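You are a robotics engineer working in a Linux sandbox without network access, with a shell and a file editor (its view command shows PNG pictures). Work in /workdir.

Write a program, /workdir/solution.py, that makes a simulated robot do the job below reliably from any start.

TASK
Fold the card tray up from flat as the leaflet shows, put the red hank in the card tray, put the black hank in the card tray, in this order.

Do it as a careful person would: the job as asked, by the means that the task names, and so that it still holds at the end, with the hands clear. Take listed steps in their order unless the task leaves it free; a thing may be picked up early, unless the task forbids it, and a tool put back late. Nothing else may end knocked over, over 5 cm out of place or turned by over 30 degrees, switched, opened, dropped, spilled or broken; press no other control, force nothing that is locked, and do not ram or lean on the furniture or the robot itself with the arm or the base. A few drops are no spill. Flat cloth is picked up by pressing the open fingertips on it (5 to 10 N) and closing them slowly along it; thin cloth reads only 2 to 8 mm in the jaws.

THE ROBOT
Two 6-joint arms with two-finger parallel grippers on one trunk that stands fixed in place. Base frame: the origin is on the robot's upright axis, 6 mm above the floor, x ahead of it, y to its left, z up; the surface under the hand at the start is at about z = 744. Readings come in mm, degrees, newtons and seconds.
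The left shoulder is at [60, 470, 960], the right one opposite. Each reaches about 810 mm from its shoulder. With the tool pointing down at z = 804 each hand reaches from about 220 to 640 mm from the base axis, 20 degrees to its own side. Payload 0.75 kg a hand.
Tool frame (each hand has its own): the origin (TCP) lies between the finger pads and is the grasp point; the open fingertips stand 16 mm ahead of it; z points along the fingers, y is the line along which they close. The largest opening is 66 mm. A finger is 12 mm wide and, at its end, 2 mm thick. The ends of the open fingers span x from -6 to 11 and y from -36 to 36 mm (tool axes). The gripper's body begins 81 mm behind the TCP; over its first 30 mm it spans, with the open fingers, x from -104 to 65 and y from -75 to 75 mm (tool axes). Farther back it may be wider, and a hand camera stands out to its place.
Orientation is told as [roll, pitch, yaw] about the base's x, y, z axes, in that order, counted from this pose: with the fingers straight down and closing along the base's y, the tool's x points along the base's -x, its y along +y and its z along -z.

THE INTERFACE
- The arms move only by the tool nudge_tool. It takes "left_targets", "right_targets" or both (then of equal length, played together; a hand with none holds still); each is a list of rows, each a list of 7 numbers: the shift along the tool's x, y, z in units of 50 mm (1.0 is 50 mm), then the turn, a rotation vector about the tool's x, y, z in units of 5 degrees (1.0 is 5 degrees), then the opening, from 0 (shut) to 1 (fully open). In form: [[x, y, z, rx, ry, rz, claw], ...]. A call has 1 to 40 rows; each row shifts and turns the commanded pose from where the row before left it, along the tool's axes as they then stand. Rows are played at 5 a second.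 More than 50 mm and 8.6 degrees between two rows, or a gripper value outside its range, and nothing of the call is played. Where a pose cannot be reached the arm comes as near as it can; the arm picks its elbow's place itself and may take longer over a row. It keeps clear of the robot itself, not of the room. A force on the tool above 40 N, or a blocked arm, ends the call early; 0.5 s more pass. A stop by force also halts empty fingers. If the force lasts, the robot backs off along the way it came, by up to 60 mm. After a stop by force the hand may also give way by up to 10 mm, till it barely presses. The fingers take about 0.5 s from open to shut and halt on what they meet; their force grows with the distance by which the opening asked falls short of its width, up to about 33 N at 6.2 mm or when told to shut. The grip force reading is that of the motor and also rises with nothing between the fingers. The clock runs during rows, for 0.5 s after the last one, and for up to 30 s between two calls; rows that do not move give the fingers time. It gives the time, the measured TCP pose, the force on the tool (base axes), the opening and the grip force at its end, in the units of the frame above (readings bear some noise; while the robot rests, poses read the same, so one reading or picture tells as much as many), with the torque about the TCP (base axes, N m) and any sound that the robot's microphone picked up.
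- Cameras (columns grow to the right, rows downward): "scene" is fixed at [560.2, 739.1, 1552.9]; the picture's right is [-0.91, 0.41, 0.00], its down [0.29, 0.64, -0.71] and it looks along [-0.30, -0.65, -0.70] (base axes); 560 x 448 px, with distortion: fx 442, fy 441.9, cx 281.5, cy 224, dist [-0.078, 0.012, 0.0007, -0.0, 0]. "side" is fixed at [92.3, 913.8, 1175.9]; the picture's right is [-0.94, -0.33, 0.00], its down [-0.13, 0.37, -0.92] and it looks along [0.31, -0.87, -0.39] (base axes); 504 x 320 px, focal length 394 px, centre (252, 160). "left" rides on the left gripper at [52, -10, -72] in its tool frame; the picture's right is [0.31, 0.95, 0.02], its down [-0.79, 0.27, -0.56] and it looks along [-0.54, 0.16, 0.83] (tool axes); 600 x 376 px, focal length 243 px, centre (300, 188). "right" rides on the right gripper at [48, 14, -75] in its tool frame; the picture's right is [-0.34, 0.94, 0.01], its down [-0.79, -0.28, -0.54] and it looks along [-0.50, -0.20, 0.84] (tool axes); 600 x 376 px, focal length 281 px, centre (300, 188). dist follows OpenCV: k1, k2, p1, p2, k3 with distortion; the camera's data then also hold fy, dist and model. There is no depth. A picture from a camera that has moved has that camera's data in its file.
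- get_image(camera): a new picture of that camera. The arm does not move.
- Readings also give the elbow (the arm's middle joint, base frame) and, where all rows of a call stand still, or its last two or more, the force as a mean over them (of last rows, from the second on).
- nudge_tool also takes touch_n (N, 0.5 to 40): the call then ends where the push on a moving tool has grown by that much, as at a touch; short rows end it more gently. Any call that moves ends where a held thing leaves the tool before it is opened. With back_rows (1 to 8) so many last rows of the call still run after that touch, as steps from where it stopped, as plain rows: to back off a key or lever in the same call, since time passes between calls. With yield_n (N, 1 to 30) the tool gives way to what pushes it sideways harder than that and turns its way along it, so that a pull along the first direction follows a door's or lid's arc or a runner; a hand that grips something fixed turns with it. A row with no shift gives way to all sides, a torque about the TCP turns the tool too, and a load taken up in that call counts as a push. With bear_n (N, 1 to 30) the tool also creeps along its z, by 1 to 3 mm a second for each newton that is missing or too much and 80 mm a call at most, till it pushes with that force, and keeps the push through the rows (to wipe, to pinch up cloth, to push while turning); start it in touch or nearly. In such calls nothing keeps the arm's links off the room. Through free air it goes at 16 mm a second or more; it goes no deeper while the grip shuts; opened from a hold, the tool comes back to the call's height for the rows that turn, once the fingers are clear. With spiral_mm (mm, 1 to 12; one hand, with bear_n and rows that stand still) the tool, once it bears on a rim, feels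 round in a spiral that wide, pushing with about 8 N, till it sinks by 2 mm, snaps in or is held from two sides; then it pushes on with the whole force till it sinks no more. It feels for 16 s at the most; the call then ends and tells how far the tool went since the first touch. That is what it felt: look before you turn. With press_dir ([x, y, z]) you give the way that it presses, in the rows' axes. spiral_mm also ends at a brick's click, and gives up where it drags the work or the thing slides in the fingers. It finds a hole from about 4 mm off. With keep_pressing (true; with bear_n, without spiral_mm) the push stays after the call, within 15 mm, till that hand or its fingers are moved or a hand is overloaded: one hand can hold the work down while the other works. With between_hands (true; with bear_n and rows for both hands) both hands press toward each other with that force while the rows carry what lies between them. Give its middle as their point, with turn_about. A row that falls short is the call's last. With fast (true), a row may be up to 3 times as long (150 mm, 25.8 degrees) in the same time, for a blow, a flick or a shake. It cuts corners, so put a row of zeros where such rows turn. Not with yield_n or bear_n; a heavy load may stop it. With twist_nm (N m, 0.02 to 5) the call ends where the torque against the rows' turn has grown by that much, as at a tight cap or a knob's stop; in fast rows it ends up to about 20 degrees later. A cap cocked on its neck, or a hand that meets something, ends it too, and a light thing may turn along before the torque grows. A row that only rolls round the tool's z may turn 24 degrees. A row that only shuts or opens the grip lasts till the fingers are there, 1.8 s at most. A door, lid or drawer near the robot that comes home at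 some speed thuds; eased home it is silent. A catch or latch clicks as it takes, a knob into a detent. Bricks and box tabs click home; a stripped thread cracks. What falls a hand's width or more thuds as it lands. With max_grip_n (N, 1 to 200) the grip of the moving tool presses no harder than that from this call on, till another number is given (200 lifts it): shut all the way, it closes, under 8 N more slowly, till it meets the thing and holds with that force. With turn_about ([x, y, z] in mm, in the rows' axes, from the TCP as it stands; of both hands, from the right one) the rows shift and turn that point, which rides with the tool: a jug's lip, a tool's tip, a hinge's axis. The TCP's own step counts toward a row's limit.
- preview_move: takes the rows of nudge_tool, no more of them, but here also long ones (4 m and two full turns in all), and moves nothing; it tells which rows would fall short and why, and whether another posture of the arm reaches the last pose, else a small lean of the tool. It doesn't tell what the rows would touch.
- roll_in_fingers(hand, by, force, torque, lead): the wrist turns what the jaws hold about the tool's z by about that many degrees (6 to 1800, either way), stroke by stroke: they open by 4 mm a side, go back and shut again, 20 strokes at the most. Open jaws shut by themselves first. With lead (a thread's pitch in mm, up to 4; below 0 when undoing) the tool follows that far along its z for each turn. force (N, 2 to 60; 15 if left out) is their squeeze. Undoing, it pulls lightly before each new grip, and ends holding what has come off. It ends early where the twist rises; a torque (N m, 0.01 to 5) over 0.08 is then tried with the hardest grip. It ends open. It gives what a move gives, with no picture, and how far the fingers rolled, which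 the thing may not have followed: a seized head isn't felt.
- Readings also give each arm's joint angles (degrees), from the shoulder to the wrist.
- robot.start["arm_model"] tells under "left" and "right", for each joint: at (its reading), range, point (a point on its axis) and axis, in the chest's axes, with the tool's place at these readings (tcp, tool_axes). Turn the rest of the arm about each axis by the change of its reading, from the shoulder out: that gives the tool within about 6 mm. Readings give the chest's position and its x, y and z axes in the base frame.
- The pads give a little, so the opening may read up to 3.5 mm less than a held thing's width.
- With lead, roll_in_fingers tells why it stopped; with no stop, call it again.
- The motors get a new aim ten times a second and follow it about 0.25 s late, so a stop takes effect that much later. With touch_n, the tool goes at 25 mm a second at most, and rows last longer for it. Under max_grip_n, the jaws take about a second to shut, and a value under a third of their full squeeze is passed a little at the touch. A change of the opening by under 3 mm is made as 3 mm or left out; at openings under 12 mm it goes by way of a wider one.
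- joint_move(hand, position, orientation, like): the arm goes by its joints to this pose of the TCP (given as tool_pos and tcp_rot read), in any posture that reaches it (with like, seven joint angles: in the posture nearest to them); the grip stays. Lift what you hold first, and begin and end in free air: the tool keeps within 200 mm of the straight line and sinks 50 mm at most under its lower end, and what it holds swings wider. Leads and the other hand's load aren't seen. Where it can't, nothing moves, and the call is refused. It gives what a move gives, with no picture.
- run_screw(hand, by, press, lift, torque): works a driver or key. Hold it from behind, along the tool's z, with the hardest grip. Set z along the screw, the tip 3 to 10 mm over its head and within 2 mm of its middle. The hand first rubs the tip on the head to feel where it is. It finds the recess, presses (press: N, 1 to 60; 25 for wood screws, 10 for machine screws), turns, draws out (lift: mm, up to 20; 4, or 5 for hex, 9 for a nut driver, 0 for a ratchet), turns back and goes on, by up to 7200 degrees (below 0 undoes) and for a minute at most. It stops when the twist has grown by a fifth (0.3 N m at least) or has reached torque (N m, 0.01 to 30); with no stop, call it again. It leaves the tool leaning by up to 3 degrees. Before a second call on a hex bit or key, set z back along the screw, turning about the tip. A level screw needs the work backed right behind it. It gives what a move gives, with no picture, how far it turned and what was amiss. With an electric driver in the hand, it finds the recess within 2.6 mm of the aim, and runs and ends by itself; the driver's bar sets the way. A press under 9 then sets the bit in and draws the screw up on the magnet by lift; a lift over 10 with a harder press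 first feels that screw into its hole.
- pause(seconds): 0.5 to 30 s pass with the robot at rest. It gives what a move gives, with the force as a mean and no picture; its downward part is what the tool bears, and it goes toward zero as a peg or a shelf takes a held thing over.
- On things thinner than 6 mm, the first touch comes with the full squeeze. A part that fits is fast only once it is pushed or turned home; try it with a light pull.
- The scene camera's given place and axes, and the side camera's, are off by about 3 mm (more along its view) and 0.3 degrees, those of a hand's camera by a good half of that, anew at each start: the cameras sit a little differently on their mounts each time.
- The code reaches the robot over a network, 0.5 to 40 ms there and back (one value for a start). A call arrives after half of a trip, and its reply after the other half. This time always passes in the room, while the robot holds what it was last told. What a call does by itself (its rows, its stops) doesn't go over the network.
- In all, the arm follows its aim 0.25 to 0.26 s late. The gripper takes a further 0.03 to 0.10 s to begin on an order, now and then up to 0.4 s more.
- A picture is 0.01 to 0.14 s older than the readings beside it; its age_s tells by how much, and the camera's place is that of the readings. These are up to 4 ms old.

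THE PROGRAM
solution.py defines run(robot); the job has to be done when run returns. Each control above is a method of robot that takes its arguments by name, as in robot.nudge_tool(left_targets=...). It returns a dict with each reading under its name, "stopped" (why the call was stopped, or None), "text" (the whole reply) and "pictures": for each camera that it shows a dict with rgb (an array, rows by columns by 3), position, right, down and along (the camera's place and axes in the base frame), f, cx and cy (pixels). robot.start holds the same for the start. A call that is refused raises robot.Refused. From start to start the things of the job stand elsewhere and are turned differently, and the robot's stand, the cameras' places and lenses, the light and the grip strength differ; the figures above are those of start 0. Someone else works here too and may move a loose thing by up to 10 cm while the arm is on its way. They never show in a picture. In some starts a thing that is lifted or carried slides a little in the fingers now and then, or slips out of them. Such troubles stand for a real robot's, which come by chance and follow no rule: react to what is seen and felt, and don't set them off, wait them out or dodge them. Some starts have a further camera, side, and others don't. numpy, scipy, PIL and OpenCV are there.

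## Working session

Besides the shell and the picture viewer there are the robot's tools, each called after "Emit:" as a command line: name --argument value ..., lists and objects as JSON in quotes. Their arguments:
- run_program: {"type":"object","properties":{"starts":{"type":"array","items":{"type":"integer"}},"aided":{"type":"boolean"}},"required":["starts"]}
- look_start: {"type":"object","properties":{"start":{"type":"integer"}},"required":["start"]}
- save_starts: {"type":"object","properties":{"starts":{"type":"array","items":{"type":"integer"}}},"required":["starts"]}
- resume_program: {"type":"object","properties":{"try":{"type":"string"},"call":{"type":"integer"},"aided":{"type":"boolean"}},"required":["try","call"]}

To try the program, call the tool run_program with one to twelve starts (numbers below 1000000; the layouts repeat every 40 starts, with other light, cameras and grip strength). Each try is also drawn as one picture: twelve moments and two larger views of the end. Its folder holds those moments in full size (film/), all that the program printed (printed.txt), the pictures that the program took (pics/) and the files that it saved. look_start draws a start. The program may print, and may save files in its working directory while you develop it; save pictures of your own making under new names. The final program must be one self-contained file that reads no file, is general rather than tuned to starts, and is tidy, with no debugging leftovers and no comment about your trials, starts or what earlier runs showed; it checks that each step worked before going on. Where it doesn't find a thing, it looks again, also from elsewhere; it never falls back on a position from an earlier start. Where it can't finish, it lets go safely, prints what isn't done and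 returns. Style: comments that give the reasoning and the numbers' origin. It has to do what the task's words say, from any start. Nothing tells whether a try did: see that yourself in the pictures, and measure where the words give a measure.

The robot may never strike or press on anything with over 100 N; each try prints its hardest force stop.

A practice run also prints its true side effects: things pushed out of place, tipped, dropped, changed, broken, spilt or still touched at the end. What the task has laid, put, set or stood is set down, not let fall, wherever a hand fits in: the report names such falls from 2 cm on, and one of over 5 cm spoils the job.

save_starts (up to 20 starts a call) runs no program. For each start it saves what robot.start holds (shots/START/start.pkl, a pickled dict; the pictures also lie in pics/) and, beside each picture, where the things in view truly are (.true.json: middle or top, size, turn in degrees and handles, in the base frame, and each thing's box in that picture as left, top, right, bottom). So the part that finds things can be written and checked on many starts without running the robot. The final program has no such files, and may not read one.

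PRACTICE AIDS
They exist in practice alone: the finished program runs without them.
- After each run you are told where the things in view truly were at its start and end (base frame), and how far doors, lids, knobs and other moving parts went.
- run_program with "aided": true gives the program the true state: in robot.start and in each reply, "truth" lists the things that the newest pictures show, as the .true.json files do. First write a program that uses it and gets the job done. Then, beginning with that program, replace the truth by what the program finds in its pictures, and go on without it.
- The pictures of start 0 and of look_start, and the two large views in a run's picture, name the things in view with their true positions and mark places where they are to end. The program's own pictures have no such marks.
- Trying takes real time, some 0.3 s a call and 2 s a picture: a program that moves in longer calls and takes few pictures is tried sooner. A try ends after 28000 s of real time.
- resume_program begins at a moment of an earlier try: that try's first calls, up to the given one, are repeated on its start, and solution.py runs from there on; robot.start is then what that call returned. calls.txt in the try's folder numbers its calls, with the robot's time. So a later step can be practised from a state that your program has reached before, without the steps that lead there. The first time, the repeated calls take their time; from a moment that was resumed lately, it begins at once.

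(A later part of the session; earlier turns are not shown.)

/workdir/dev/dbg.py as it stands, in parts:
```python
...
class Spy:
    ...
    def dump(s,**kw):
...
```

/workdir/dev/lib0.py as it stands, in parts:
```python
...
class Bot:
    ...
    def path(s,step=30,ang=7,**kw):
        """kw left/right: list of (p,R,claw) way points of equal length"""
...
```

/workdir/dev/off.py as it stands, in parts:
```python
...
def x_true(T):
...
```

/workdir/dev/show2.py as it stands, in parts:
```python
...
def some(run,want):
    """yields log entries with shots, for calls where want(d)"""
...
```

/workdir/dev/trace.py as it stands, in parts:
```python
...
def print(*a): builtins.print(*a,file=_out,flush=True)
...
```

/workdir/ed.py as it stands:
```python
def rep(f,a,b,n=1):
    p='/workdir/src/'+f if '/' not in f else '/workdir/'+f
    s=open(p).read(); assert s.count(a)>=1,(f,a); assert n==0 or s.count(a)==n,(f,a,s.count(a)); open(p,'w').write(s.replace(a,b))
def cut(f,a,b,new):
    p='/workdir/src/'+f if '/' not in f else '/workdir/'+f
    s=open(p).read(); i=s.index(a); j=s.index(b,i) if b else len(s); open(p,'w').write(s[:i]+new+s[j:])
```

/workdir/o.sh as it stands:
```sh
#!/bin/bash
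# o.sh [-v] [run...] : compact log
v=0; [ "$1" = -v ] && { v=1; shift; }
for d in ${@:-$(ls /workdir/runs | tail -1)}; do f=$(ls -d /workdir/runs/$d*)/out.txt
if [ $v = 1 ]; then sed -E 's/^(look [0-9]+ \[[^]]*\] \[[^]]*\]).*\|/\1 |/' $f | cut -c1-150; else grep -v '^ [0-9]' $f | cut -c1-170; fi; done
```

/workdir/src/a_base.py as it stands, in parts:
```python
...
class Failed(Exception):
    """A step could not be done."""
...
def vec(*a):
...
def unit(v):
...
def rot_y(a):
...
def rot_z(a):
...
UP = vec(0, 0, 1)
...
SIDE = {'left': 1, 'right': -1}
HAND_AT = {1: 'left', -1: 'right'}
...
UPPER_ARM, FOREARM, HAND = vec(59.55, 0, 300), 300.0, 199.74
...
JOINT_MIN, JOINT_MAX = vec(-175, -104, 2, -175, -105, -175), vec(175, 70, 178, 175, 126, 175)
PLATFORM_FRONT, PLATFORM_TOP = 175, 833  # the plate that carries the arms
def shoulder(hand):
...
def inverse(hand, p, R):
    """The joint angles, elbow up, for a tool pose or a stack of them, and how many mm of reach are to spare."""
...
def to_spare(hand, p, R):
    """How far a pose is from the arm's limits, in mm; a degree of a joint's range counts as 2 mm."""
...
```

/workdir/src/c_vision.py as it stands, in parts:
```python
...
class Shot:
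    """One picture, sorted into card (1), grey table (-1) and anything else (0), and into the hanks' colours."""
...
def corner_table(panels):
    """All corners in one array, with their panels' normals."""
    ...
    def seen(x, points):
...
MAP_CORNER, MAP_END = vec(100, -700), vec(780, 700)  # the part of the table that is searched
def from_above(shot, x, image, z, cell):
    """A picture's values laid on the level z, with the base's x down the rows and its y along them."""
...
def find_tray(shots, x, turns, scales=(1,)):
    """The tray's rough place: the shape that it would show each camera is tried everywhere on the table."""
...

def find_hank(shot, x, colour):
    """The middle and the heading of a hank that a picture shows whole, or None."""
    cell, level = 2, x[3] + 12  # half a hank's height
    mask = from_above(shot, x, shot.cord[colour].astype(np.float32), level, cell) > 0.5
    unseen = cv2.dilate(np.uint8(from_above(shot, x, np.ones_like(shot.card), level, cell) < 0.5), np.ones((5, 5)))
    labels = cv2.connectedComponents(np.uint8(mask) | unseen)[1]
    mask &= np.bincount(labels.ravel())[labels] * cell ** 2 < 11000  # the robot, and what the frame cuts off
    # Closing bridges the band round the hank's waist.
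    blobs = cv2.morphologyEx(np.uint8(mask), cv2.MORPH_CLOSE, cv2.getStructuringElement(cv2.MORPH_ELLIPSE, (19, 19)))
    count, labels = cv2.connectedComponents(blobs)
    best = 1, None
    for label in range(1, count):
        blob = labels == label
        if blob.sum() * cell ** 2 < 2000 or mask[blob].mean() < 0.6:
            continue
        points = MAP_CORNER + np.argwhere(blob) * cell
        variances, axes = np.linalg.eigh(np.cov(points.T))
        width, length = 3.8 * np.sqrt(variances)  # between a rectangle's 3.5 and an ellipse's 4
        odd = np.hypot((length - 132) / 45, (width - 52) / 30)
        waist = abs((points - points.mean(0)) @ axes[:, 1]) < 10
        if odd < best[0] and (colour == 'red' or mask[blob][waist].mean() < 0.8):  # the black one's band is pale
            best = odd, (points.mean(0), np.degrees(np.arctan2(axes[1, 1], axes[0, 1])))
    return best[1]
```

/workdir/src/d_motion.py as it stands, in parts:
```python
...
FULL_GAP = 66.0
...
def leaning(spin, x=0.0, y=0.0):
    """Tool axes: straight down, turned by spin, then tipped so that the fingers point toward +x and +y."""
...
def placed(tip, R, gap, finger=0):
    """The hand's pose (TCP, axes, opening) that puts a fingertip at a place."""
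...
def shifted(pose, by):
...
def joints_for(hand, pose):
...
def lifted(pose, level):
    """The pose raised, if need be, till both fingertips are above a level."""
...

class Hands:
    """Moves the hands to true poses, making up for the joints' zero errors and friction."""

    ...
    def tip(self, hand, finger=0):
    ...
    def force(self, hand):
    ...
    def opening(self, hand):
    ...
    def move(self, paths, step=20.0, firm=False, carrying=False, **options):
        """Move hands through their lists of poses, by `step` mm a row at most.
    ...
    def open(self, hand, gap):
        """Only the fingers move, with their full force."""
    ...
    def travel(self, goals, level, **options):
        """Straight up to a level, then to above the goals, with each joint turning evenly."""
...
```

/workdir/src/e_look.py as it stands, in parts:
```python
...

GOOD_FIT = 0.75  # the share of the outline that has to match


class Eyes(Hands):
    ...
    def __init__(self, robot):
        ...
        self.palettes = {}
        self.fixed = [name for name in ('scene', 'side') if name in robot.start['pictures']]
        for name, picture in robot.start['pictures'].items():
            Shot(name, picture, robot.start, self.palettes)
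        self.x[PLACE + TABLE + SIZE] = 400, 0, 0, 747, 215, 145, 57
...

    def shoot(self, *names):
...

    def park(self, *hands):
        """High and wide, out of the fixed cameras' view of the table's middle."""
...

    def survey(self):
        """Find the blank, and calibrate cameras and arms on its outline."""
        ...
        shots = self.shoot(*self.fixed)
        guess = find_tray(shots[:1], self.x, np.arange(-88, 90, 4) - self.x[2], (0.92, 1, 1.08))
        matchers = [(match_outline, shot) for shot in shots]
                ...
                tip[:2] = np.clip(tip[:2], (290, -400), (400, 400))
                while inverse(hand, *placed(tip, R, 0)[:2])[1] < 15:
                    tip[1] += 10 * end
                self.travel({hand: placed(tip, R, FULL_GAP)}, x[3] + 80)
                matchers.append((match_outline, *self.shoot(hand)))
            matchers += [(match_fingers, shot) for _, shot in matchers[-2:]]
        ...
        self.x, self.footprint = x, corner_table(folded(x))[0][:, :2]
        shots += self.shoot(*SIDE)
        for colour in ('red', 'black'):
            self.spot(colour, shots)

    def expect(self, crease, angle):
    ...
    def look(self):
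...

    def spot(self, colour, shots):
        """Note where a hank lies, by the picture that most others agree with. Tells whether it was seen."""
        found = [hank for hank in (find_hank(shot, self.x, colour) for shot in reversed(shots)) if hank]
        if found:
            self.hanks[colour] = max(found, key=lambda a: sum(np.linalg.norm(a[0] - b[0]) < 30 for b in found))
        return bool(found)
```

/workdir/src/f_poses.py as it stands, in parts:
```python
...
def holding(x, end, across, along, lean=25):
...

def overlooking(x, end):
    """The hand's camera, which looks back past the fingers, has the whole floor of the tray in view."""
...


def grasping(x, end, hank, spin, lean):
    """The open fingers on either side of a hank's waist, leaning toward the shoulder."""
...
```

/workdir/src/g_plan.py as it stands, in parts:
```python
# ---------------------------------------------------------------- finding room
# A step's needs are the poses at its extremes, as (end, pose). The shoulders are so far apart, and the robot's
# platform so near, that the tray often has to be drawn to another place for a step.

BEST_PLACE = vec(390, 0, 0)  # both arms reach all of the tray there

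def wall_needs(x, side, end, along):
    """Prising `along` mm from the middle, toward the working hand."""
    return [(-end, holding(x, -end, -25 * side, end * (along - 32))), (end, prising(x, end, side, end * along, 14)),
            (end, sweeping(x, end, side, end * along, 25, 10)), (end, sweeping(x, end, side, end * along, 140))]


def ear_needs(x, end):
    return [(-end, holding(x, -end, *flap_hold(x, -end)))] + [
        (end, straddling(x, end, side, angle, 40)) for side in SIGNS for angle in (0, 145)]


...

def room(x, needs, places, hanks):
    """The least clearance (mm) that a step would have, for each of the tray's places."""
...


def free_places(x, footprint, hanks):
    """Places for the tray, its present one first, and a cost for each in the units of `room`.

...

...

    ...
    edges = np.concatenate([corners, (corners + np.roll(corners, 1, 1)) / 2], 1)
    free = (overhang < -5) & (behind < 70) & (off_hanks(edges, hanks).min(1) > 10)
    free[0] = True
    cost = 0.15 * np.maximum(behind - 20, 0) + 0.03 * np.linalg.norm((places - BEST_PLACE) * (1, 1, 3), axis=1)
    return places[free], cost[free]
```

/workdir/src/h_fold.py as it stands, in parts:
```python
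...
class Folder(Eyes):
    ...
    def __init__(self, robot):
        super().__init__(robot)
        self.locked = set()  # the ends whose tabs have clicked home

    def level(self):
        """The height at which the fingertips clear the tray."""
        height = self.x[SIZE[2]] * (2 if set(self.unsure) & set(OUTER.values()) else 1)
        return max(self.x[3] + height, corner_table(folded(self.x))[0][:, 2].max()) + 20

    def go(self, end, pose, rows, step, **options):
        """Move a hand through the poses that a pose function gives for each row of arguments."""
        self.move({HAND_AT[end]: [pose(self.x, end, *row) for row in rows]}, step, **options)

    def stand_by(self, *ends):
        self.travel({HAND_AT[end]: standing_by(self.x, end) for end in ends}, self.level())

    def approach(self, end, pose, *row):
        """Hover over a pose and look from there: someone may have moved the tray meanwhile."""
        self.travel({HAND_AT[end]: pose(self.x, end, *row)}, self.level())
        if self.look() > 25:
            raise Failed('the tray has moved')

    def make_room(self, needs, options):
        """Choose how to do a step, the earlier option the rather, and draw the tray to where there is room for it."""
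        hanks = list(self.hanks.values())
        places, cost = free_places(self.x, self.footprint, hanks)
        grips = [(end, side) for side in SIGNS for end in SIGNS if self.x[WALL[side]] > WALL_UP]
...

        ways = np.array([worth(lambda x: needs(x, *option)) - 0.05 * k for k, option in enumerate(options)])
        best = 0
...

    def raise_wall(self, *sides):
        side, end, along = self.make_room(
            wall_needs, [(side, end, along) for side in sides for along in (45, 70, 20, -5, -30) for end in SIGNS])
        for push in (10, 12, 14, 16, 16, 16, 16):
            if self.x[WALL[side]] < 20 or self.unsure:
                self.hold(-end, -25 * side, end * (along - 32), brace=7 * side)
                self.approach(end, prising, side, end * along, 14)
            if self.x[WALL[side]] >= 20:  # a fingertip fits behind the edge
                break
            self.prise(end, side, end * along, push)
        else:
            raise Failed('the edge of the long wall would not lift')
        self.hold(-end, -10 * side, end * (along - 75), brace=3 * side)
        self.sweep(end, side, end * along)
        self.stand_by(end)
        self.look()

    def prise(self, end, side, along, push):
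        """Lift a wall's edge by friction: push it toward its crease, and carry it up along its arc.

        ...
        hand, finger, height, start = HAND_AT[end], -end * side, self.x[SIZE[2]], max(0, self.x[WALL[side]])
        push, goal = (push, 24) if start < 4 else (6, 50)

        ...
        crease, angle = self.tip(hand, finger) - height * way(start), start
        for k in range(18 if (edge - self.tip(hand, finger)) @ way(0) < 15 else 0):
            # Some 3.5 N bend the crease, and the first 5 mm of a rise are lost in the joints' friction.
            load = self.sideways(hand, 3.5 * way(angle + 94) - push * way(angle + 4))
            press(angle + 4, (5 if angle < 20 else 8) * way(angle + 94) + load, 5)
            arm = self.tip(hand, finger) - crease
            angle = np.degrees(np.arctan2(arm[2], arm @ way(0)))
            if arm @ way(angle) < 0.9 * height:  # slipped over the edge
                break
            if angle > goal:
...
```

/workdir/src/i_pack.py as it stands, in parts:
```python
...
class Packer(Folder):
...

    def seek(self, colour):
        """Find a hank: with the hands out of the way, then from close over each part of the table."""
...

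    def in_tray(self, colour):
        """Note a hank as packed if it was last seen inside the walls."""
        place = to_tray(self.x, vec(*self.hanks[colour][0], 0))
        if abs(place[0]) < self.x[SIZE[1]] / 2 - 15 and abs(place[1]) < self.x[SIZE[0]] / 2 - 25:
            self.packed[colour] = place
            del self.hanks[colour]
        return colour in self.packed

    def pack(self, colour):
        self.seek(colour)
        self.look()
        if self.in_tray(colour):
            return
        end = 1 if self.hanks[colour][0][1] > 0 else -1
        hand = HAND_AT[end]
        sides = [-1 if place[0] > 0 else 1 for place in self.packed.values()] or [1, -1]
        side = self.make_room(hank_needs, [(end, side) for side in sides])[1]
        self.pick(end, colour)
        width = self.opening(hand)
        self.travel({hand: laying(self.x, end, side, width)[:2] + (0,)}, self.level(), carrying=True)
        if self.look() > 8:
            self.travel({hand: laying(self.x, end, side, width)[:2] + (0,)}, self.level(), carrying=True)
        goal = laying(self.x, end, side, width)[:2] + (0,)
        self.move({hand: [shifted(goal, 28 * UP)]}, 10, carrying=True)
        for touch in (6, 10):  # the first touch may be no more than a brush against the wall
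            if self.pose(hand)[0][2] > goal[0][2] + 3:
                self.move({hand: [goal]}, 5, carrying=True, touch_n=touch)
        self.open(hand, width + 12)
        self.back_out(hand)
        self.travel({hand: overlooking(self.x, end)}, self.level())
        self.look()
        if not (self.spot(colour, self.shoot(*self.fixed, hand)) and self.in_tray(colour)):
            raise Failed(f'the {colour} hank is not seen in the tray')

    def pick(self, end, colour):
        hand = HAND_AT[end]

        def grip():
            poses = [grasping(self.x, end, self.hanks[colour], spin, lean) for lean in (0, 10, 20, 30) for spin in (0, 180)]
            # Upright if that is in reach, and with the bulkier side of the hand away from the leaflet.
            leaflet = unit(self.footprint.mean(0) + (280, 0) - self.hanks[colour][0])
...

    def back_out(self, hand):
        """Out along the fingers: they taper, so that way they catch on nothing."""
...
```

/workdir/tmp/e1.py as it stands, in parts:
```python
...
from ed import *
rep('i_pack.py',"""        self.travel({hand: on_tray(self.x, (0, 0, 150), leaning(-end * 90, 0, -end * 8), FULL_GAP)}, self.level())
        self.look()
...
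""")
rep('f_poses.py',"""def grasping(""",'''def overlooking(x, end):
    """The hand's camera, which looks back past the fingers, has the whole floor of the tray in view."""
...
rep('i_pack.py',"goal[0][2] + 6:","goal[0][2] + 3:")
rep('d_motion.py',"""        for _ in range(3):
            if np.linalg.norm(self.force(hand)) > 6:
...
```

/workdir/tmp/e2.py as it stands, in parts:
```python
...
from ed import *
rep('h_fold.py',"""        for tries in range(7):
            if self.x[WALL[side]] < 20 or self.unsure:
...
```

```bash
cd /workdir && cat > tmp/c2.py <<'EOF'
exec(open('/workdir/dev/off.py').read())
def hidden(hand,pose,eye,pts):
    q=joints_for(hand,pose); m=-SIDE[hand]
    elbow=shoulder(hand)+rot_z(m*q[0])@rot_y(q[1])@UPPER_ARM; wrist=pose[0]-pose[1][:,2]*HAND
    body=np.concatenate([np.linspace(a,b,4) for a,b in((shoulder(hand),elbow),(elbow,wrist),(wrist,pose[0]))])
    return (np.linalg.norm(np.cross(unit(pts-eye)[:,None],body-eye),axis=-1).min(1)<65).mean()
cands=[(300,430),(260,620),(230,300),(400,600),(420,430)]
def pose(h,c): return vec(c[0],c[1]*SIDE[h],1030),leaning(-30*SIDE[h]),66
print([to_spare('left',*pose('left',c)[:2]).round() for c in cands])
g=np.array([(a,b,747) for a in range(250,601,50) for b in range(-300,301,50)],float)
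out=[]
for s in range(40):
    st=load(s); x=x_true(truth(s)); eye=np.array(st['pictures']['scene']['position']); h=HAND_AT[np.sign(eye[1])]
    pts=np.array([to_base(x,a,b,0) for a in range(-120,121,40) for b in range(-200,201,50)])
    v=[hidden(h,pose(h,c),eye,pts) for c in cands]; k=np.argmin([hidden(h,pose(h,c),eye,g) for c in cands])
    if v[0]>0.05 or v[k]>0.05: print(s,eye.round(),(np.array(v)*100).round(),k)
EOF
python tmp/c2.py
```

```text
[np.float64(84.0), np.float64(84.0), np.float64(84.0), np.float64(83.0), np.float64(83.0)]
2 [ 258.  681. 1529.] [75.  0.  8. 11. 97.] 1
6 [-182. -576. 1971.] [11.  0. 51.  0. 11.] 3
7 [  85.  736. 1414.] [48. 95. 56. 83. 52.] 2
8 [ 210.  746. 1727.] [37.  0. 22.  0. 48.] 1
11 [ 334.  736. 1458.] [54.  0.  0. 48. 90.] 1
12 [ 128.  859. 1600.] [98. 21. 44. 70. 87.] 2
13 [ 129.  799. 1450.] [ 81. 100.  43.  81.  30.] 2
14 [ 237.  946. 1733.] [59.  0. 13. 29. 86.] 1
16 [ 467.  759. 1455.] [29.  0.  2. 62. 75.] 1
17 [ 497.  679. 1430.] [ 8.  0.  5.  0. 83.] 1
20 [ 264. 1158. 1642.] [62. 52. 10. 71. 38.] 2
21 [ 250.  794. 1376.] [ 90. 100.  17.  68.  13.] 2
23 [ 255.  557. 1585.] [19.  0. 27.  0. 16.] 1
25 [  92. -562. 1673.] [38.  0. 54.  2. 38.] 1
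26 [-488.  867. 1716.] [29. 40. 16.  2.  3.] 3
28 [ 236. 1029. 1655.] [83. 41. 29. 87. 59.] 2
33 [ 347.  783. 1383.] [ 51.   5.   8. 100.  57.] 2
34 [-318. 1216. 1814.] [63. 68. 52. 60. 54.] 4
37 [ 174.  725. 1486.] [95.  5. 17. 67. 89.] 1
38 [ 219.  662. 1517.] [89.  0. 14.  6. 92.] 1
39 [  22. 1015. 1533.] [43. 79. 30. 27. 14.] 4
```

```bash
cd /workdir && sed -i 's/^cands=.*/cands=[(300,430),(260,620),(150,230),(420,430),(130,700)]/' tmp/c2.py && python tmp/c2.py; python - <<'EOF'
import sys; sys.path.insert(0,'/workdir')
from view import *
print(' '.join('%.0f,%.0f,%.0f'%tuple(load(s)['pictures']['side']['position']) for s in range(0,40,2)))
EOF
```

```text
[np.float64(84.0), np.float64(84.0), np.float64(85.0), np.float64(83.0), np.float64(84.0)]
2 [ 258.  681. 1529.] [75.  0.  0. 97.  0.] 1
6 [-182. -576. 1971.] [11.  0. 52. 11.  3.] 1
7 [  85.  736. 1414.] [48. 95. 17. 52. 83.] 2
8 [ 210.  746. 1727.] [37.  0.  0. 48.  0.] 2
11 [ 334.  736. 1458.] [54.  0.  0. 90.  0.] 2
12 [ 128.  859. 1600.] [98. 21.  5. 87.  0.] 4
13 [ 129.  799. 1450.] [ 81. 100.   3.  30.   0.] 4
14 [ 237.  946. 1733.] [59.  0.  0. 86.  0.] 2
16 [ 467.  759. 1455.] [29.  0.  0. 75.  0.] 1
17 [ 497.  679. 1430.] [ 8.  0.  0. 83.  0.] 1
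20 [ 264. 1158. 1642.] [62. 52.  0. 38.  0.] 2
21 [ 250.  794. 1376.] [ 90. 100.   0.  13.   0.] 2
23 [ 255.  557. 1585.] [19.  0.  0. 16.  0.] 1
25 [  92. -562. 1673.] [38.  0.  6. 38.  0.] 1
26 [-488.  867. 1716.] [29. 40. 63.  3. 41.] 3
28 [ 236. 1029. 1655.] [83. 41.  0. 59.  0.] 2
33 [ 347.  783. 1383.] [51.  5.  0. 57.  0.] 2
34 [-318. 1216. 1814.] [63. 68. 37. 54. 94.] 2
37 [ 174.  725. 1486.] [95.  5.  0. 89.  0.] 4
38 [ 219.  662. 1517.] [89.  0.  0. 92.  0.] 2
39 [  22. 1015. 1533.] [43. 79.  5. 14. 76.] 2
92,914,1176 48,1207,1126 96,742,1243 95,762,1269 -254,-484,1328 415,939,1148 -226,1296,1277 -9,1528,1361 -358,478,1272 103,758,1222 -396,-366,1307 45,823,1102 -897,346,1450 7,1042,1142 -334,-466,1290 -36,1006,1404 -361,484,1157 616,799,1237 379,936,1161 -130,1506,1396
```

```bash
cd /workdir
cat > tmp/e3.py <<'EOF'
import sys; sys.path.insert(0,'/workdir')
from ed import *
cut('c_vision.py','def find_hank(',None,'''def find_hank(shot, x, colour):
    """How much the likeliest spot in a picture looks like a hank (1 at best), its middle and its heading.

    A hank is two lobes of cord, together about 130 by 46 mm and 24 high, with a band round its waist.
    """
    cell, half = 4, 23
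    view = from_above(shot, x, np.float32(2.0 * shot.cord[colour] - 1), x[3] + 12, cell)
    view = cv2.copyMakeBorder(view, *[half] * 4, cv2.BORDER_CONSTANT)
    grid = cell * (np.indices((2 * half + 1,) * 2).transpose(1, 2, 0) - half)

    def distances(middle, heading):  # from the waist, and from the spine
        along, across = abs((grid - middle) @ rot_z(heading)[:2, :2]).transpose(2, 0, 1)
        return along, np.hypot(np.maximum(along - 44, 0), across)

    def kernel(heading):
        along, out = distances(0, heading)
        lobes, around, band = (out < 19) & (along > 12), (out > 34) & (out < 46), (along < 5) & (out < 14)
        weights = lobes / lobes.sum() - around / around.sum() - 0.3 * (colour == 'black') * band / band.sum()
        return np.float32(weights / abs(weights).sum())

    fits = np.array([cv2.matchTemplate(view, kernel(heading), cv2.TM_CCORR) for heading in range(0, 180, 10)])
    turn, row, column = np.unravel_index(fits.argmax(), fits.shape)
    cord, middle, heading = view[row:row + 2 * half + 1, column:column + 2 * half + 1] > 0, 0, 10 * turn
    for _ in range(3 if fits.max() > 0.4 else 0):
        points = grid[cord & (distances(middle, heading)[1] < 30)]
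        middle, axis = points.mean(0), np.linalg.eigh(np.cov(points.T))[1][:, 1]
        heading = np.degrees(np.arctan2(axis[1], axis[0]))
    return fits.max(), MAP_CORNER + cell * vec(row, column) + middle, heading


''')
EOF
python tmp/e3.py; cat > tmp/hk2.py <<'EOF'
__name__='x'
exec(open('/workdir/dev/show2.py').read())
R=[]
def ev(tag,sh,x,T):
    for c in ('red','black'):
        t=T.get(c+' hank')
        if not t or t['centre'][2]>x[3]+25: continue
        sc,m,h=find_hank(sh,x,c); d=(m-t['centre'][:2])@rot_z(t['yaw'])[:2,:2]
        R.append((tag,sh.name,c,sc,*d,(h-t['yaw']+90)%180-90,*m))
t0=time.time()
for s in range(40):
    st=load(s); T=truth(s); x=x_true(T)
    for n,p in st['pictures'].items(): ev(s,Shot(n,p,st,{}),x,T)
print((time.time()-t0)/len(R))
for r,n0 in (('051_start2',448),('051_start3',557),('051_start7',718),('051_start1',999)):
    for d in some(r,lambda d:d['n']<34 or n0<d['n']<n0+110):
        x=d['x'] if d['n']>34 else x_true(d['T'])
        ev(f"{r}:{d['n']}",d['shot'],x,d['T'])
pickle.dump(R,open('tmp/hk.pkl','wb'))
for c in ('red','black'):
  for cam in ('scene','side','left','right'):
    Q=[r for r in R if r[1]==cam and r[2]==c]; ok=[r[3] for r in Q if np.hypot(r[4],r[5])<60]; bad=[r[3] for r in Q if np.hypot(r[4],r[5])>=60]
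    b=np.arange(.4,1.01,.05); print(c,cam,'true',np.histogram(ok,b)[0],'false',np.histogram(bad,b)[0])
print([(r[0],r[1],r[2],round(float(r[3]),2),round(r[7]),round(r[8])) for r in R if r[3]>.68 and np.hypot(r[4],r[5])>=60])
EOF
python tmp/hk2.py
```

```text
0.026294435560703277
red scene true [ 1  2  1  5 20 27 14 14  2  0  0  0] false [0 0 0 0 0 0 0 0 0 0 0 0]
red side true [ 2  3  3  3  3 12 19  8  2  7  0  0] false [8 4 0 0 0 0 0 0 0 0 0 0]
red left true [ 0  1  2  7 23  9 15  8  1  0  0  0] false [0 0 0 0 0 0 0 0 0 0 0 0]
red right true [3 0 0 1 3 5 5 3 0 0 0 0] false [0 3 1 0 0 1 1 0 0 0 0 0]
black scene true [ 0  1  0  0  2  0  0  4  2 20 13 20] false [ 2 20  5  0  1  0  0  0  0  0  0  0]
black side true [ 0  0  4  3  2  8 31 15 15  1  1  0] false [0 1 5 1 0 2 0 0 0 0 0 0]
black left true [0 0 1 0 2 2 2 2 2 4 0 0] false [52 35  7  1  1  0  1  2  1  1  0  0]
black right true [ 4  3  1 13 10 10  8  5  4 11 10  4] false [11 12  3  4  0  0  0  0  0  0  0  0]
[('051_start2:5', 'left', 'black', 0.76, 351, -224), ('051_start2:13', 'left', 'black', 0.9, 364, -229), ('051_start3:5', 'left', 'black', 0.76, 474, -506), ('051_start3:11', 'left', 'black', 0.73, 478, -497), ('051_start3:18', 'right', 'red', 0.71, 396, 304), ('051_start3:641', 'side', 'black', 0.68, 407, -132), ('051_start7:5', 'left', 'black', 0.85, 379, -205)]
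```

```bash
cd /workdir && cat > tmp/e4.py <<'EOF'
import sys; sys.path.insert(0,'/workdir')
from ed import *
rep('c_vision.py',"""    view = cv2.copyMakeBorder(view, *[half] * 4, cv2.BORDER_CONSTANT)
    grid""","""    if colour == 'red':  # the shadows between its strands count as cord
        view = cv2.morphologyEx(view, cv2.MORPH_CLOSE, np.ones((5, 5)))
    view = cv2.copyMakeBorder(view, *[half] * 4, cv2.BORDER_CONSTANT)
    grid""")
EOF
python tmp/e4.py; cat >> tmp/hk2.py <<'EOF'
for cam in ('scene','side','left','right'):
    E=np.abs([r[4:7] for r in R if r[1]==cam and r[3]>.66 and np.hypot(r[4],r[5])<60 and (cam[0]=='s' or (isinstance(r[0],str) and int(r[0].split(':')[1])>34))]); print(cam,len(E),np.percentile(E,[50,90,100],axis=0).round(0).tolist())
print([(r[0],r[2],round(float(r[3]),2),np.round(r[4:7]).tolist()) for r in R if r[0] in('051_start7:729','051_start2:554','051_start3:633','051_start2:534','051_start3:613','051_start2:459') and r[3]>.4])
EOF
python tmp/hk2.py
```

```text
0.023854125291109085
red scene true [ 0  2  0  0  2  0  7  3 15 14  9 34] false [0 0 0 0 0 0 0 0 0 0 0 0]
red side true [ 2  2  3  0  1  2  1  4  4  3 25 18] false [ 2 11  0  0  0  0  0  0  0  0  0  0]
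red left true [ 1  4  1  0  0  2  2  2  3 16 25 16] false [0 0 0 0 0 0 0 0 0 0 0 0]
red right true [1 1 2 0 2 0 1 2 5 4 2 2] false [0 1 2 0 1 0 0 1 1 0 0 0]
black scene true [ 0  1  0  0  2  0  0  4  2 20 13 20] false [ 2 20  5  0  1  0  0  0  0  0  0  0]
black side true [ 0  0  4  3  2  8 31 15 15  1  1  0] false [0 1 5 1 0 2 0 0 0 0 0 0]
black left true [0 0 1 0 2 2 2 2 2 4 0 0] false [52 35  7  1  1  0  1  2  1  1  0  0]
black right true [ 4  3  1 13 10 10  8  5  4 11 10  4] false [11 12  3  4  0  0  0  0  0  0  0  0]
[('051_start2:5', 'left', 'black', 0.76, 351, -224), ('051_start2:13', 'left', 'black', 0.9, 364, -229), ('051_start3:5', 'left', 'black', 0.76, 474, -506), ('051_start3:11', 'left', 'black', 0.73, 478, -497), ('051_start3:18', 'right', 'red', 0.82, 396, 305), ('051_start3:22', 'right', 'red', 0.79, 394, 258), ('051_start3:641', 'side', 'black', 0.68, 407, -132), ('051_start7:5', 'left', 'black', 0.85, 379, -205)]
scene 142 [[5.0, 3.0, 2.0], [14.0, 8.0, 7.0], [25.0, 18.0, 13.0]]
side 127 [[4.0, 3.0, 5.0], [9.0, 10.0, 19.0], [18.0, 27.0, 24.0]]
left 37 [[8.0, 1.0, 0.0], [13.0, 4.0, 5.0], [25.0, 6.0, 7.0]]
right 22 [[6.0, 2.0, 1.0], [12.0, 3.0, 4.0], [52.0, 6.0, 19.0]]
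[('051_start2:459', 'red', 0.97, [-8.0, -6.0, -1.0]), ('051_start2:459', 'black', 0.45, [-104.0, -673.0, -31.0]), ('051_start2:534', 'black', 0.87, [-0.0, 2.0, -0.0]), ('051_start2:554', 'red', 1.0, [-5.0, 3.0, -2.0]), ('051_start2:554', 'black', 0.74, [3.0, 2.0, -1.0]), ('051_start3:613', 'black', 0.82, [-2.0, -0.0, -0.0]), ('051_start3:633', 'red', 0.94, [-12.0, -2.0, -1.0]), ('051_start3:633', 'black', 0.73, [7.0, 6.0, -3.0]), ('051_start7:729', 'red', 0.9, [10.0, 0.0, -0.0]), ('051_start7:729', 'black', 0.45, [-606.0, -645.0, -75.0])]
```

```bash
cd /workdir && cat > tmp/e5.py <<'EOF'
import sys; sys.path.insert(0,'/workdir')
from ed import *
rep('d_motion.py','''class Hands:''','''def reachable(hand, pose):
    """The pose drawn toward the shoulder, if need be, till it is well within reach."""
    while inverse(hand, *pose[:2])[1] < 15:
        pose = shifted(pose, 5 * unit((shoulder(hand) - pose[0] + HAND * pose[1][:, 2]) * (1, 1, 0.1)))
    return pose


class Hands:''')
cut('e_look.py','    def park(','    def survey(','''    def level(self):
        """The height at which the fingertips clear the tray."""
        height = self.x[SIZE[2]] * (2 if set(self.unsure) & set(OUTER.values()) else 1)
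        return max(self.x[3] + height, corner_table(folded(self.x))[0][:, 2].max()) + 20

    def park(self, *hands):
        """High over the table, where the arm hides the least of it from the fixed cameras."""
        table = np.mgrid[250:601:50, -300:301:50, 747:748].reshape(3, -1).T

        def hidden(hand, pose):
            q = joints_for(hand, pose)
            elbow = shoulder(hand) + rot_z(-SIDE[hand] * q[0]) @ rot_y(q[1]) @ UPPER_ARM
            joints = [shoulder(hand), elbow, pose[0] + HAND * UP, pose[0]]
            arm = np.linspace(joints[:-1], joints[1:], 4).reshape(-1, 3)
            return sum((np.linalg.norm(np.cross(unit(table - eye)[:, None], arm - eye), axis=-1) < 65).any(1).mean() / k
                       for k, eye in enumerate(self.fixed.values(), 1))

        self.travel({hand: min(((vec(x, SIDE[hand] * y, 1030), leaning(-30 * SIDE[hand]), FULL_GAP)
                                for x, y in ((300, 430), (150, 230), (420, 430), (270, 600))),
                               key=lambda pose: hidden(hand, pose)) for hand in hands or SIDE}, self.x[3] + 140)

''')
rep('e_look.py',"""        self.fixed = [name for name in ('scene', 'side') if name in robot.start['pictures']]
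        for name, picture in robot.start['pictures'].items():
""","""        pictures = robot.start['pictures']
        self.fixed = {name: np.array(pictures[name]['position']) for name in ('scene', 'side') if name in pictures}
        for name, picture in pictures.items():
""")
rep('e_look.py',"find_tray(shots[:1], self.x,","find_tray(shots, self.x,")
rep('e_look.py',"""                while inverse(hand, *placed(tip, R, 0)[:2])[1] < 15:
                    tip[1] += 10 * end
                self.travel({hand: placed(tip, R, FULL_GAP)}, x[3] + 80)
""","""                self.travel({hand: reachable(hand, placed(tip, R, FULL_GAP))}, x[3] + 80)
""")
rep('e_look.py',"""        shots += self.shoot(*SIDE)
        for colour in ('red', 'black'):
            self.spot(colour, shots)
""","""        for colour in ('red', 'black'):
            self.spot(colour, [shot for match, shot in matchers if match is match_outline])
""")
cut('e_look.py','    def spot(',None,'''    def spot(self, colour, shots):
        """Note where a hank lies, by the best of the pictures that agree. Tells whether it was seen."""
        found = [hank for hank in (find_hank(shot, self.x, colour) for shot in shots) if hank[0] > LIKE_A_HANK]
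        if found:
            self.hanks[colour] = max(found, key=lambda hank: hank[0] + sum(
                fit - LIKE_A_HANK for fit, middle, _ in found if np.linalg.norm(middle - hank[1]) < 40))[1:]
        return bool(found)

    def look_over(self, place):
        """A picture from high over a place, by the nearer hand."""
        end = 1 if place[1] > 0 else -1
        self.park(HAND_AT[-end])
        self.travel({HAND_AT[end]: overlooking(self.x, end, place)}, self.level())
        return self.shoot(HAND_AT[end])

    def seek(self, colour):
        """Find a hank: where it is thought to be, else in the tray or on any part of the table."""
        known = [self.hanks[colour][0]] if colour in self.hanks else []
        table = [vec(x, end * y) for end in SIGNS for x, y in ((330, 250), (520, 300), (430, 520))]
        for place in known + [self.x[:2]] + table:
            # What looks like it from afar is looked at again from right above.
            if (self.spot(colour, self.look_over(place) + self.shoot(*self.fixed))
                    and self.spot(colour, self.look_over(self.hanks[colour][0]))):
                return
        raise Failed(f'the {colour} hank is nowhere to be seen')


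''')
rep('e_look.py',"GOOD_FIT = 0.75  # the share of the outline that has to match\n","GOOD_FIT = 0.75  # the share of the outline that has to match\nLIKE_A_HANK = 0.62  # hanks score 0.7 to 1, other things seldom over 0.6\n")
cut('f_poses.py','def overlooking(','def grasping(','''def overlooking(x, end, place):
    """The hand's camera looks outward past the fingers, and has a hank at this place wholly in view."""
    hand = HAND_AT[end]
    way = unit(place - shoulder(hand)[:2])
    R = leaning(np.degrees(np.arctan2(way[1], way[0])))
    return reachable(hand, placed(vec(*place - 75 * way, x[3] + 200), R, FULL_GAP))


''')
cut('h_fold.py','    def level(self):','    def go(self','')
# planner: rising card
cut('g_plan.py','def wall_needs(','def ear_needs(','''def wall_needs(x, side, end, along):
    """Prising `along` mm from the middle, toward the working hand. Flat ears may reach under the platform."""
    ears = np.concatenate([folded(x)[EAR[side, each]][0] for each in SIGNS]) + 40 * UP
    return [(-end, holding(x, -end, -25 * side, end * (along - 32))), (end, prising(x, end, side, end * along, 14)),
            (end, sweeping(x, end, side, end * along, 25, 10)), (end, sweeping(x, end, side, end * along, 140)),
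            (None, ears)]


''')
rep('g_plan.py',"""# A step's needs are the poses at its extremes, as (end, pose). The shoulders are so far apart, and the robot's
# platform so near, that the tray often has to be drawn to another place for a step.
""","""# A step's needs are the hands' poses at its extremes, as (end, pose), and points that the card will pass, as
# (None, points). The shoulders are so far apart, and the robot's platform so near, that the tray often has to
# be drawn to another place for a step.
""")
cut('g_plan.py','def room(','def free_places(','''def hand_points(p, R, gap):
    """The corners of fingertip, finger, rail and the cameras on either side of the wrist."""
    half = np.array([(3, gap / 2 + 3, 16), (20, gap / 2 + 17, -18), (-16, gap / 2 + 17, -18), (30, gap / 2 + 29, -54),
                     (-30, gap / 2 + 29, -54), (20, 75, -81), (-20, 75, -81), (20, 75, -110), (-20, 75, -110),
                     (80, 25, -65), (80, 25, -110), (-104, 25, -96), (-104, 25, -140)])
    return np.r_[half, half * (1, -1, 1)] @ R.T + p


def room(x, needs, places, hanks):
    """The least clearance (mm) that a step would have, for each of the tray's places."""
    origin = x.copy()
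    origin[PLACE] = 0
    turns, shifts = stacked(places)
    clearances = []
    for end, need in needs(origin):
        points = (hand_points(*need) if end else need) @ turns.transpose(0, 2, 1) + shifts[:, None]
        clearances.append(np.maximum(points[..., 0] - PLATFORM_FRONT, points[..., 2] - PLATFORM_TOP).min(1) - 5)
        clearances.append(np.maximum(off_hanks(points, hanks), 3 * (points[..., 2] - x[3] - 28)).min(1))
        if end:
            clearances.append(to_spare(HAND_AT[end], turns @ need[0] + shifts + 50 * UP, turns @ need[1]) - 6)
    return np.min(clearances, 0)


''')
rep('g_plan.py',"""(off_hanks(edges, hanks).min(1) > 10)
""","""(off_hanks(edges, hanks).min(1) > 10)
    free &= corners[..., 0].min(1) > PLATFORM_FRONT + 5
""")
cut('h_fold.py','    def raise_wall(','    def prise(','''    def raise_wall(self, *sides):
        options = [(side, end, along) for side in sides for along in (45, 70, 20, -5, -30) for end in SIGNS]
        side, end, along = self.make_room(wall_needs, sorted(options, key=lambda option: self.in_vain[option[:2]]))
        for push in (14, 14, 16, 18, 18, 18):
            if self.x[WALL[side]] < 20 or self.unsure:
                self.hold(-end, -25 * side, end * (along - 32), brace=7 * side)
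                self.approach(end, prising, side, end * along, 14)
            if self.x[WALL[side]] >= 20:  # a fingertip fits behind the edge
                break
            self.prise(end, side, end * along, push)
        else:
            self.in_vain[side, end] += 1
            raise Failed('the edge of the long wall would not lift')
        self.hold(-end, -10 * side, end * (along - 75), brace=3 * side)
        self.sweep(end, side, end * along)
        self.stand_by(end)
        self.look()

''')
rep('h_fold.py',"""have clicked home
""","""have clicked home
        self.in_vain = Counter()  # how often a hand has failed to lift a long wall, by (side, end)
""")
rep('h_fold.py',"- 0.05 * k for k","- 0.1 * k for k")
rep('h_fold.py',"else (6, 50)","else (push / 2, 50)")
rep('h_fold.py',"for k in range(18 if","for _ in range(18 if")
rep('h_fold.py',"            # Some 3.5 N bend the crease, and the first 5 mm of a rise are lost in the joints' friction.\n","")
rep('h_fold.py',"push * way(angle + 4))\n","push * way(angle + 4))  # some 3.5 N bend the crease\n")
rep('h_fold.py',"            if arm @ way(angle) < 0.9 * height:  # slipped over the edge\n","            if arm @ way(angle) < 0.9 * height or self.force(hand)[2] < -12:  # slipped over the edge, or caught\n")
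cut('i_pack.py','    def seek(','    def back_out(','''    def in_tray(self, colour):
        """Note a hank as packed if it was last seen with both ends inside the walls."""
        middle, heading = self.hanks[colour]
        ends = to_tray(self.x, vec(*middle, 0) + np.outer(SIGNS, 52 * rot_z(heading)[:, 0]))
        if (abs(ends[:, :2]) < self.x[SIZE][1::-1] / 2 - 10).all():
            self.packed[colour] = ends.mean(0)
            del self.hanks[colour]
        return colour in self.packed

    def pack(self, colour):
        self.seek(colour)
        self.look()
        if self.in_tray(colour):
            return
        end = 1 if self.hanks[colour][0][1] > 0 else -1
        hand = HAND_AT[end]
        sides = [-1 if place[0] > 0 else 1 for place in self.packed.values()] or [1, -1]
        side = self.make_room(hank_needs, [(end, side) for side in sides])[1]
        self.park(HAND_AT[-end])
        self.pick(end, colour)
        width = self.opening(hand)
        self.travel({hand: laying(self.x, end, side, width)[:2] + (0,)}, self.level(), carrying=True)
        if self.look() > 8:
            self.travel({hand: laying(self.x, end, side, width)[:2] + (0,)}, self.level(), carrying=True)
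        goal = laying(self.x, end, side, width)[:2] + (0,)
        self.move({hand: [shifted(goal, 28 * UP)]}, 10, carrying=True)
        for touch in (6, 10):  # the first touch may be no more than a brush against the wall
            if self.pose(hand)[0][2] > goal[0][2] + 3:
                self.move({hand: [goal]}, 5, carrying=True, touch_n=touch)
        self.open(hand, width + 12)
        self.hanks[colour] = self.tip(hand)[:2], self.x[2] + 90
        self.back_out(hand)
        self.seek(colour)
        self.look()
        if not self.in_tray(colour):
            raise Failed(f'the {colour} hank does not lie inside the walls')

    def pick(self, end, colour):
        hand = HAND_AT[end]

        def grip():
            poses = [grasping(self.x, end, self.hanks[colour], spin, lean) for lean in (0, 10, 20, 30) for spin in (0, 180)]
            # Upright if that is in reach, and with the bulkier side of the hand away from the leaflet.
            leaflet = unit(self.footprint.mean(0) + (280, 0) - self.hanks[colour][0])
            return max(poses, key=lambda pose: min(15, room(self.x, lambda x: [(end, pose)], np.zeros((1, 3)), [])[0])
                       - 100 * pose[1][2, 2] + pose[1][:2, 0] @ leaflet)

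        for _ in range(3):  # a last look from just above it; the camera looks backward
            before, pose = self.hanks[colour][0], lifted(grip(), self.level())
            self.travel({hand: reachable(hand, shifted(pose, 30 * pose[1][:, 0]))}, self.level())
            if not self.spot(colour, self.shoot(hand)):
                raise Failed(f'the {colour} hank is not where it was seen')
            if np.linalg.norm(self.hanks[colour][0] - before) < 20:
                break
        self.move({hand: [lifted(grip(), self.level()), lifted(grip(), self.x[3] + 45)]}, 12)
        self.move({hand: [grip()]}, 6, touch_n=8)
        self.open(hand, 0)
        if not 25 < self.opening(hand) < 60 or self.tip(hand)[2] > self.x[3] + 22:
            self.open(hand, FULL_GAP)
            raise Failed(f'the {colour} hank is not between the fingers')

''')
EOF
python tmp/e5.py && python mk.py && cat tmp/plan1.py | head -40
```

```text
exec(open('/workdir/dev/off.py').read())
def hanks_of(T): return [(np.array(T[c]['centre'][:2]),T[c]['yaw']) for c in ('red hank','black hank')]
if __name__=='__main__':
  for s in range(40):
    T=truth(s); x=x_true(T); hk=hanks_of(T); here=x[None,PLACE]; fp=corner_table(folded(x))[0][:,:2]
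    o={(sd,e,al):room(x,lambda y:wall_needs(y,sd,e,al),here,hk)[0] for sd in SIGNS for e in SIGNS for al in (-30,-5,20,45,70)}
    b=max(o,key=lambda k:min(o[k],15)-abs(k[2]-45)*.01-k[0]*.5)
    x[WALL[b[0]]]=84; t=time.time(); P,C=free_places(x,fp,hk)
    def best(f,opts,y): return np.max([room(y,lambda z:f(z,*k),P,hk) for k in opts],0)
    y=x.copy(); y[7:9]=84
    M=np.array([best(wall_needs,[(-b[0],e,al) for e in SIGNS for al in(20,45,70)],x)]+[best(ear_needs,[(e,)],y) for e in SIGNS]+[best(flap_needs,[(e,sd) for sd in SIGNS],y) for e in SIGNS]+[best(tuck_needs,[(e,)],y) for e in SIGNS])
    i=(np.minimum(M.min(0),12)-C).argmax()
    if M[:,i].min()<8 or s in (16,17,24,29): print(s,x[:3].round(),b,round(o[b]),'|',len(P),P[i].round(),M[:,i].round().astype(int),'max',np.minimum(M.max(1),20).round().astype(int) if M[:,i].min()<3 else '',round(time.time()-t,1))
```

```bash
cd /workdir && bash o.sh -v 051_start3 | sed -n '/room wall_needs (1, 1, 70) \[3/,/call 157/p' | cut -c1-100 | sed 's/ g6[56].[0-9]//' | grep -v 'prisi.*14 8' | head -36
```

```text
room wall_needs (1, 1, 70) [3]
look 119 [0.98] [453 28 7] |458,25 y6
 120 r holdi[-25 38 25] e[-0 -2 -2] [-26 36 4] f[1 1 0] g0.0 
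 121 r bear [-25 36 2] f[-0 0 18] g0.0 
 122 r bear [-25 36 2] f[-12 -2 23] g0.0 
look 127 [0.87] [452 27 6] |458,25 y6
== prise[1 1 70] call 127 t=185 real=200
 129 l prisi[1 70 0 -1] e[5 2 1] [112 75 8] f[8 -4 -1] 
 130 l shift [111 74 7] f[11 -4 2] 
 131 l shift [108 72 7] f[8 0 3] 
 132 l bear [107 72 7] f[15 -4 -1] 
 133 l bear [107 72 15] f[14 -5 -3] F7
 134 l bear [105 72 23] f[17 -4 -4] F14
 135 l bear [103 72 30] f[15 -5 -3] F22
 136 l bear [98 72 40] f[15 -4 -2] F32
 138 l shift [125 92 43] f[-6 3 0] F13
look 144 [0.94] [454 27 6] |458,25 y6
== prise[1 1 70] call 144 t=210 real=230
 146 l prisi[1 70 0 -1] e[5 4 -0] [111 77 7] f[9 -6 2] 
 147 l shift [110 76 7] f[8 -2 3] 
 148 l shift [110 76 7] f[9 -1 5] 
 149 l bear [110 76 7] f[3 2 4] 
 150 l bear [102 75 10] f[14 -5 -0] F16
look 156 [0.84] [453 27 6] |458,25 y6
== prise[1 1 70] call 156 t=223 real=246
   >> 157 ['left hand out of reach, : row 9 (row 9: joint 2 at its end (1 is at the shoulder); short
While trying to raise 1 long wall(s): an arm fell short
== let_go() call 157 t=226 real=249
```

```bash
cd /workdir && cat > tmp/e6.py <<'EOF'
import sys; sys.path.insert(0,'/workdir')
from ed import *
rep('g_plan.py',"""        if end:
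            clearances.append(to_spare(HAND_AT[end], turns @ need[0] + shifts + 50 * UP, turns @ need[1]) - 6)
""","""        if end:  # the hand also hovers over the pose
            clearances += [to_spare(HAND_AT[end], turns @ need[0] + shifts + up * UP, turns @ need[1]) - less
                           for up, less in ((0, 0), (50, 6))]
""")
rep('h_fold.py',"< 0.9 * height","< 0.8 * height")
EOF
python tmp/e6.py && python mk.py && python tmp/plan1.py | cut -c1-150
```

```text
3 [500. -20.   2.] (-1, 1, -5) 18 | 1830 [452.  -6.   6.] [-19 -14 -10  45  33 -15   5] max [20 20 20 20 20 20 20] 0.8
7 [314.  37.   7.] (1, 1, 45) 33 | 108 [362.  51.  11.] [-6  9  8 -2  4  4 37] max [-6 20 19 20 20 20 20] 0.4
16 [320.  69.  29.] (1, 1, 45) 34 | 199 [376. -29. -11.] [ 6 11 13 14 54 36 10] max  0.4
17 [344.  -8.  40.] (1, 1, 70) -10 | 339 [400. -36.  12.] [28 31  8 25 31 31 26] max  0.4
18 [ 347. -134.   10.] (1, -1, 20) 24 | 416 [371. -50.  10.] [ 5 45  4 29 17 50 23] max  0.4
24 [406. -26.  44.] (-1, -1, 45) 24 | 691 [390. -12.   8.] [29 31 19 38 20 36 41] max  0.5
29 [ 335. -168.  -36.] (1, -1, -30) -20 | 894 [375. -56.   4.] [ 4 45 14 35 11 49 31] max  0.7
37 [484. -21.  -4.] (-1, 1, 45) 15 | 904 [444.  -7.  -4.] [ -4   6 -14  20  35  17 -10] max [20 20 20 20 20 20 20] 0.6
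```

```bash
cd /workdir && cat > tmp/plan2.py <<'EOF'
__name__='x'
exec(open('/workdir/tmp/plan1.py').read())
def why(x,needs,hk):
    o=[]
    for e,n in needs:
        pts=hand_points(*n) if e else n
        pl=np.maximum(pts[:,0]-175,pts[:,2]-833).min()-5; h=np.maximum(off_hanks(pts,hk),3*(pts[:,2]-x[3]-28)).min()
        s=''
        if pl<10: s+=f'pl{pl:.0f}'
        if h<10: s+=f'hk{h:.0f}'
        if e:
            for up in (0,50):
                q,r=inverse(HAND_AT[e],n[0]+up*UP,n[1]); m=2*np.minimum(q-JOINT_MIN,JOINT_MAX-q)
                if min(r,m.min())-up*.12<10: s+=f'(r{r:.0f} j{m.argmin()}={q[m.argmin()]:.0f})'
        o.append(s or '-')
    return ' '.join(o)
if 1:
  for s in (17,29):
    T=truth(s); x=x_true(T); hk=hanks_of(T); print(s,x[:7])
    for sd in SIGNS:
      for e in SIGNS:
        for al in (-60,-30,20,70,90):
            r=room(x,lambda y:wall_needs(y,sd,e,al),x[None,PLACE],hk)[0]
            if r>-45: print('  ',sd,e,al,round(r),why(x,wall_needs(x,sd,e,al),hk))
  T=truth(7); x=x_true(T); hk=hanks_of(T); fp=corner_table(folded(x))[0][:,:2]; x[8]=84; P,C=free_places(x,fp,hk); print(P.min(0),P.max(0),hk)
  for e in SIGNS:
    for al in (20,70):
        r=room(x,lambda y:wall_needs(y,-1,e,al),P,hk); y=x.copy(); y[:3]=P[r.argmax()]; print(e,al,y[:3],why(y,wall_needs(y,-1,e,al),hk))
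EOF
python tmp/plan2.py
```

```text
17 [344.   -8.   40.  754.  237.  154.   57.8]
   -1 -1 -60 -42 - pl-14 pl-2 - pl-42
   -1 -1 -30 -42 - pl0 - - pl-42
   -1 -1 20 -42 - - - - pl-42
   -1 -1 70 -42 - - - - pl-42
   -1 -1 90 -42 - - - - pl-42
   -1 1 -60 -42 - pl-17 pl5 - pl-42
   -1 1 -30 -42 - pl-29 pl-11 - pl-42
   -1 1 20 -42 - pl-33 pl-16 - pl-42
   -1 1 70 -42 - pl-40 pl-25 - pl-42
   1 1 -60 -11 - - (r78 j5=170) (r78 j5=-178)(r74 j5=-177) -
   1 1 -30 -11 - - (r108 j5=169) (r108 j5=-178)(r103 j5=-177) -
   1 1 20 -11 - - - (r158 j5=-178)(r152 j5=-177) -
   1 1 70 -10 - - - (r207 j5=-178)(r201 j5=-177) -
   1 1 90 -9 - - - (r227 j5=-178)(r220 j5=-176) -
29 [ 335.  -168.   -36.   747.   200.   136.    52.2]
   -1 1 -30 -43 - pl-4 pl9 (r-34 j1=77)(r-37 j1=73) pl-23
   -1 1 20 -23 - - - (r-12 j1=77)(r-15 j1=73) pl-23
   -1 1 70 -23 - - - (r7 j1=69)(r3 j1=67) pl-23
   -1 1 90 -23 - - - (r13 j1=66)(r10 j1=62) pl-23
   1 -1 -60 -5 (r5 j1=73)(r4 j1=69) - - - -
   1 -1 -30 -20 (r-4 j1=80)(r-5 j1=75) - - - -
   1 -1 20 -30 (r-23 j1=80)(r-24 j1=75) - - - -
[314.  23.  -9.] [370. 121.  15.] [(array([370., 412.]), -4.0), (array([ 397., -266.]), -144.0)]
-1 20 [354.  37.  15.] - pl-13 pl10 - pl3
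-1 70 [362.  37.  11.] - pl-6 - - -
1 20 [346.  37.  -5.] - pl-24 pl-7 - -
1 70 [346.  37.  -5.] - pl-24 pl-4 - -
```

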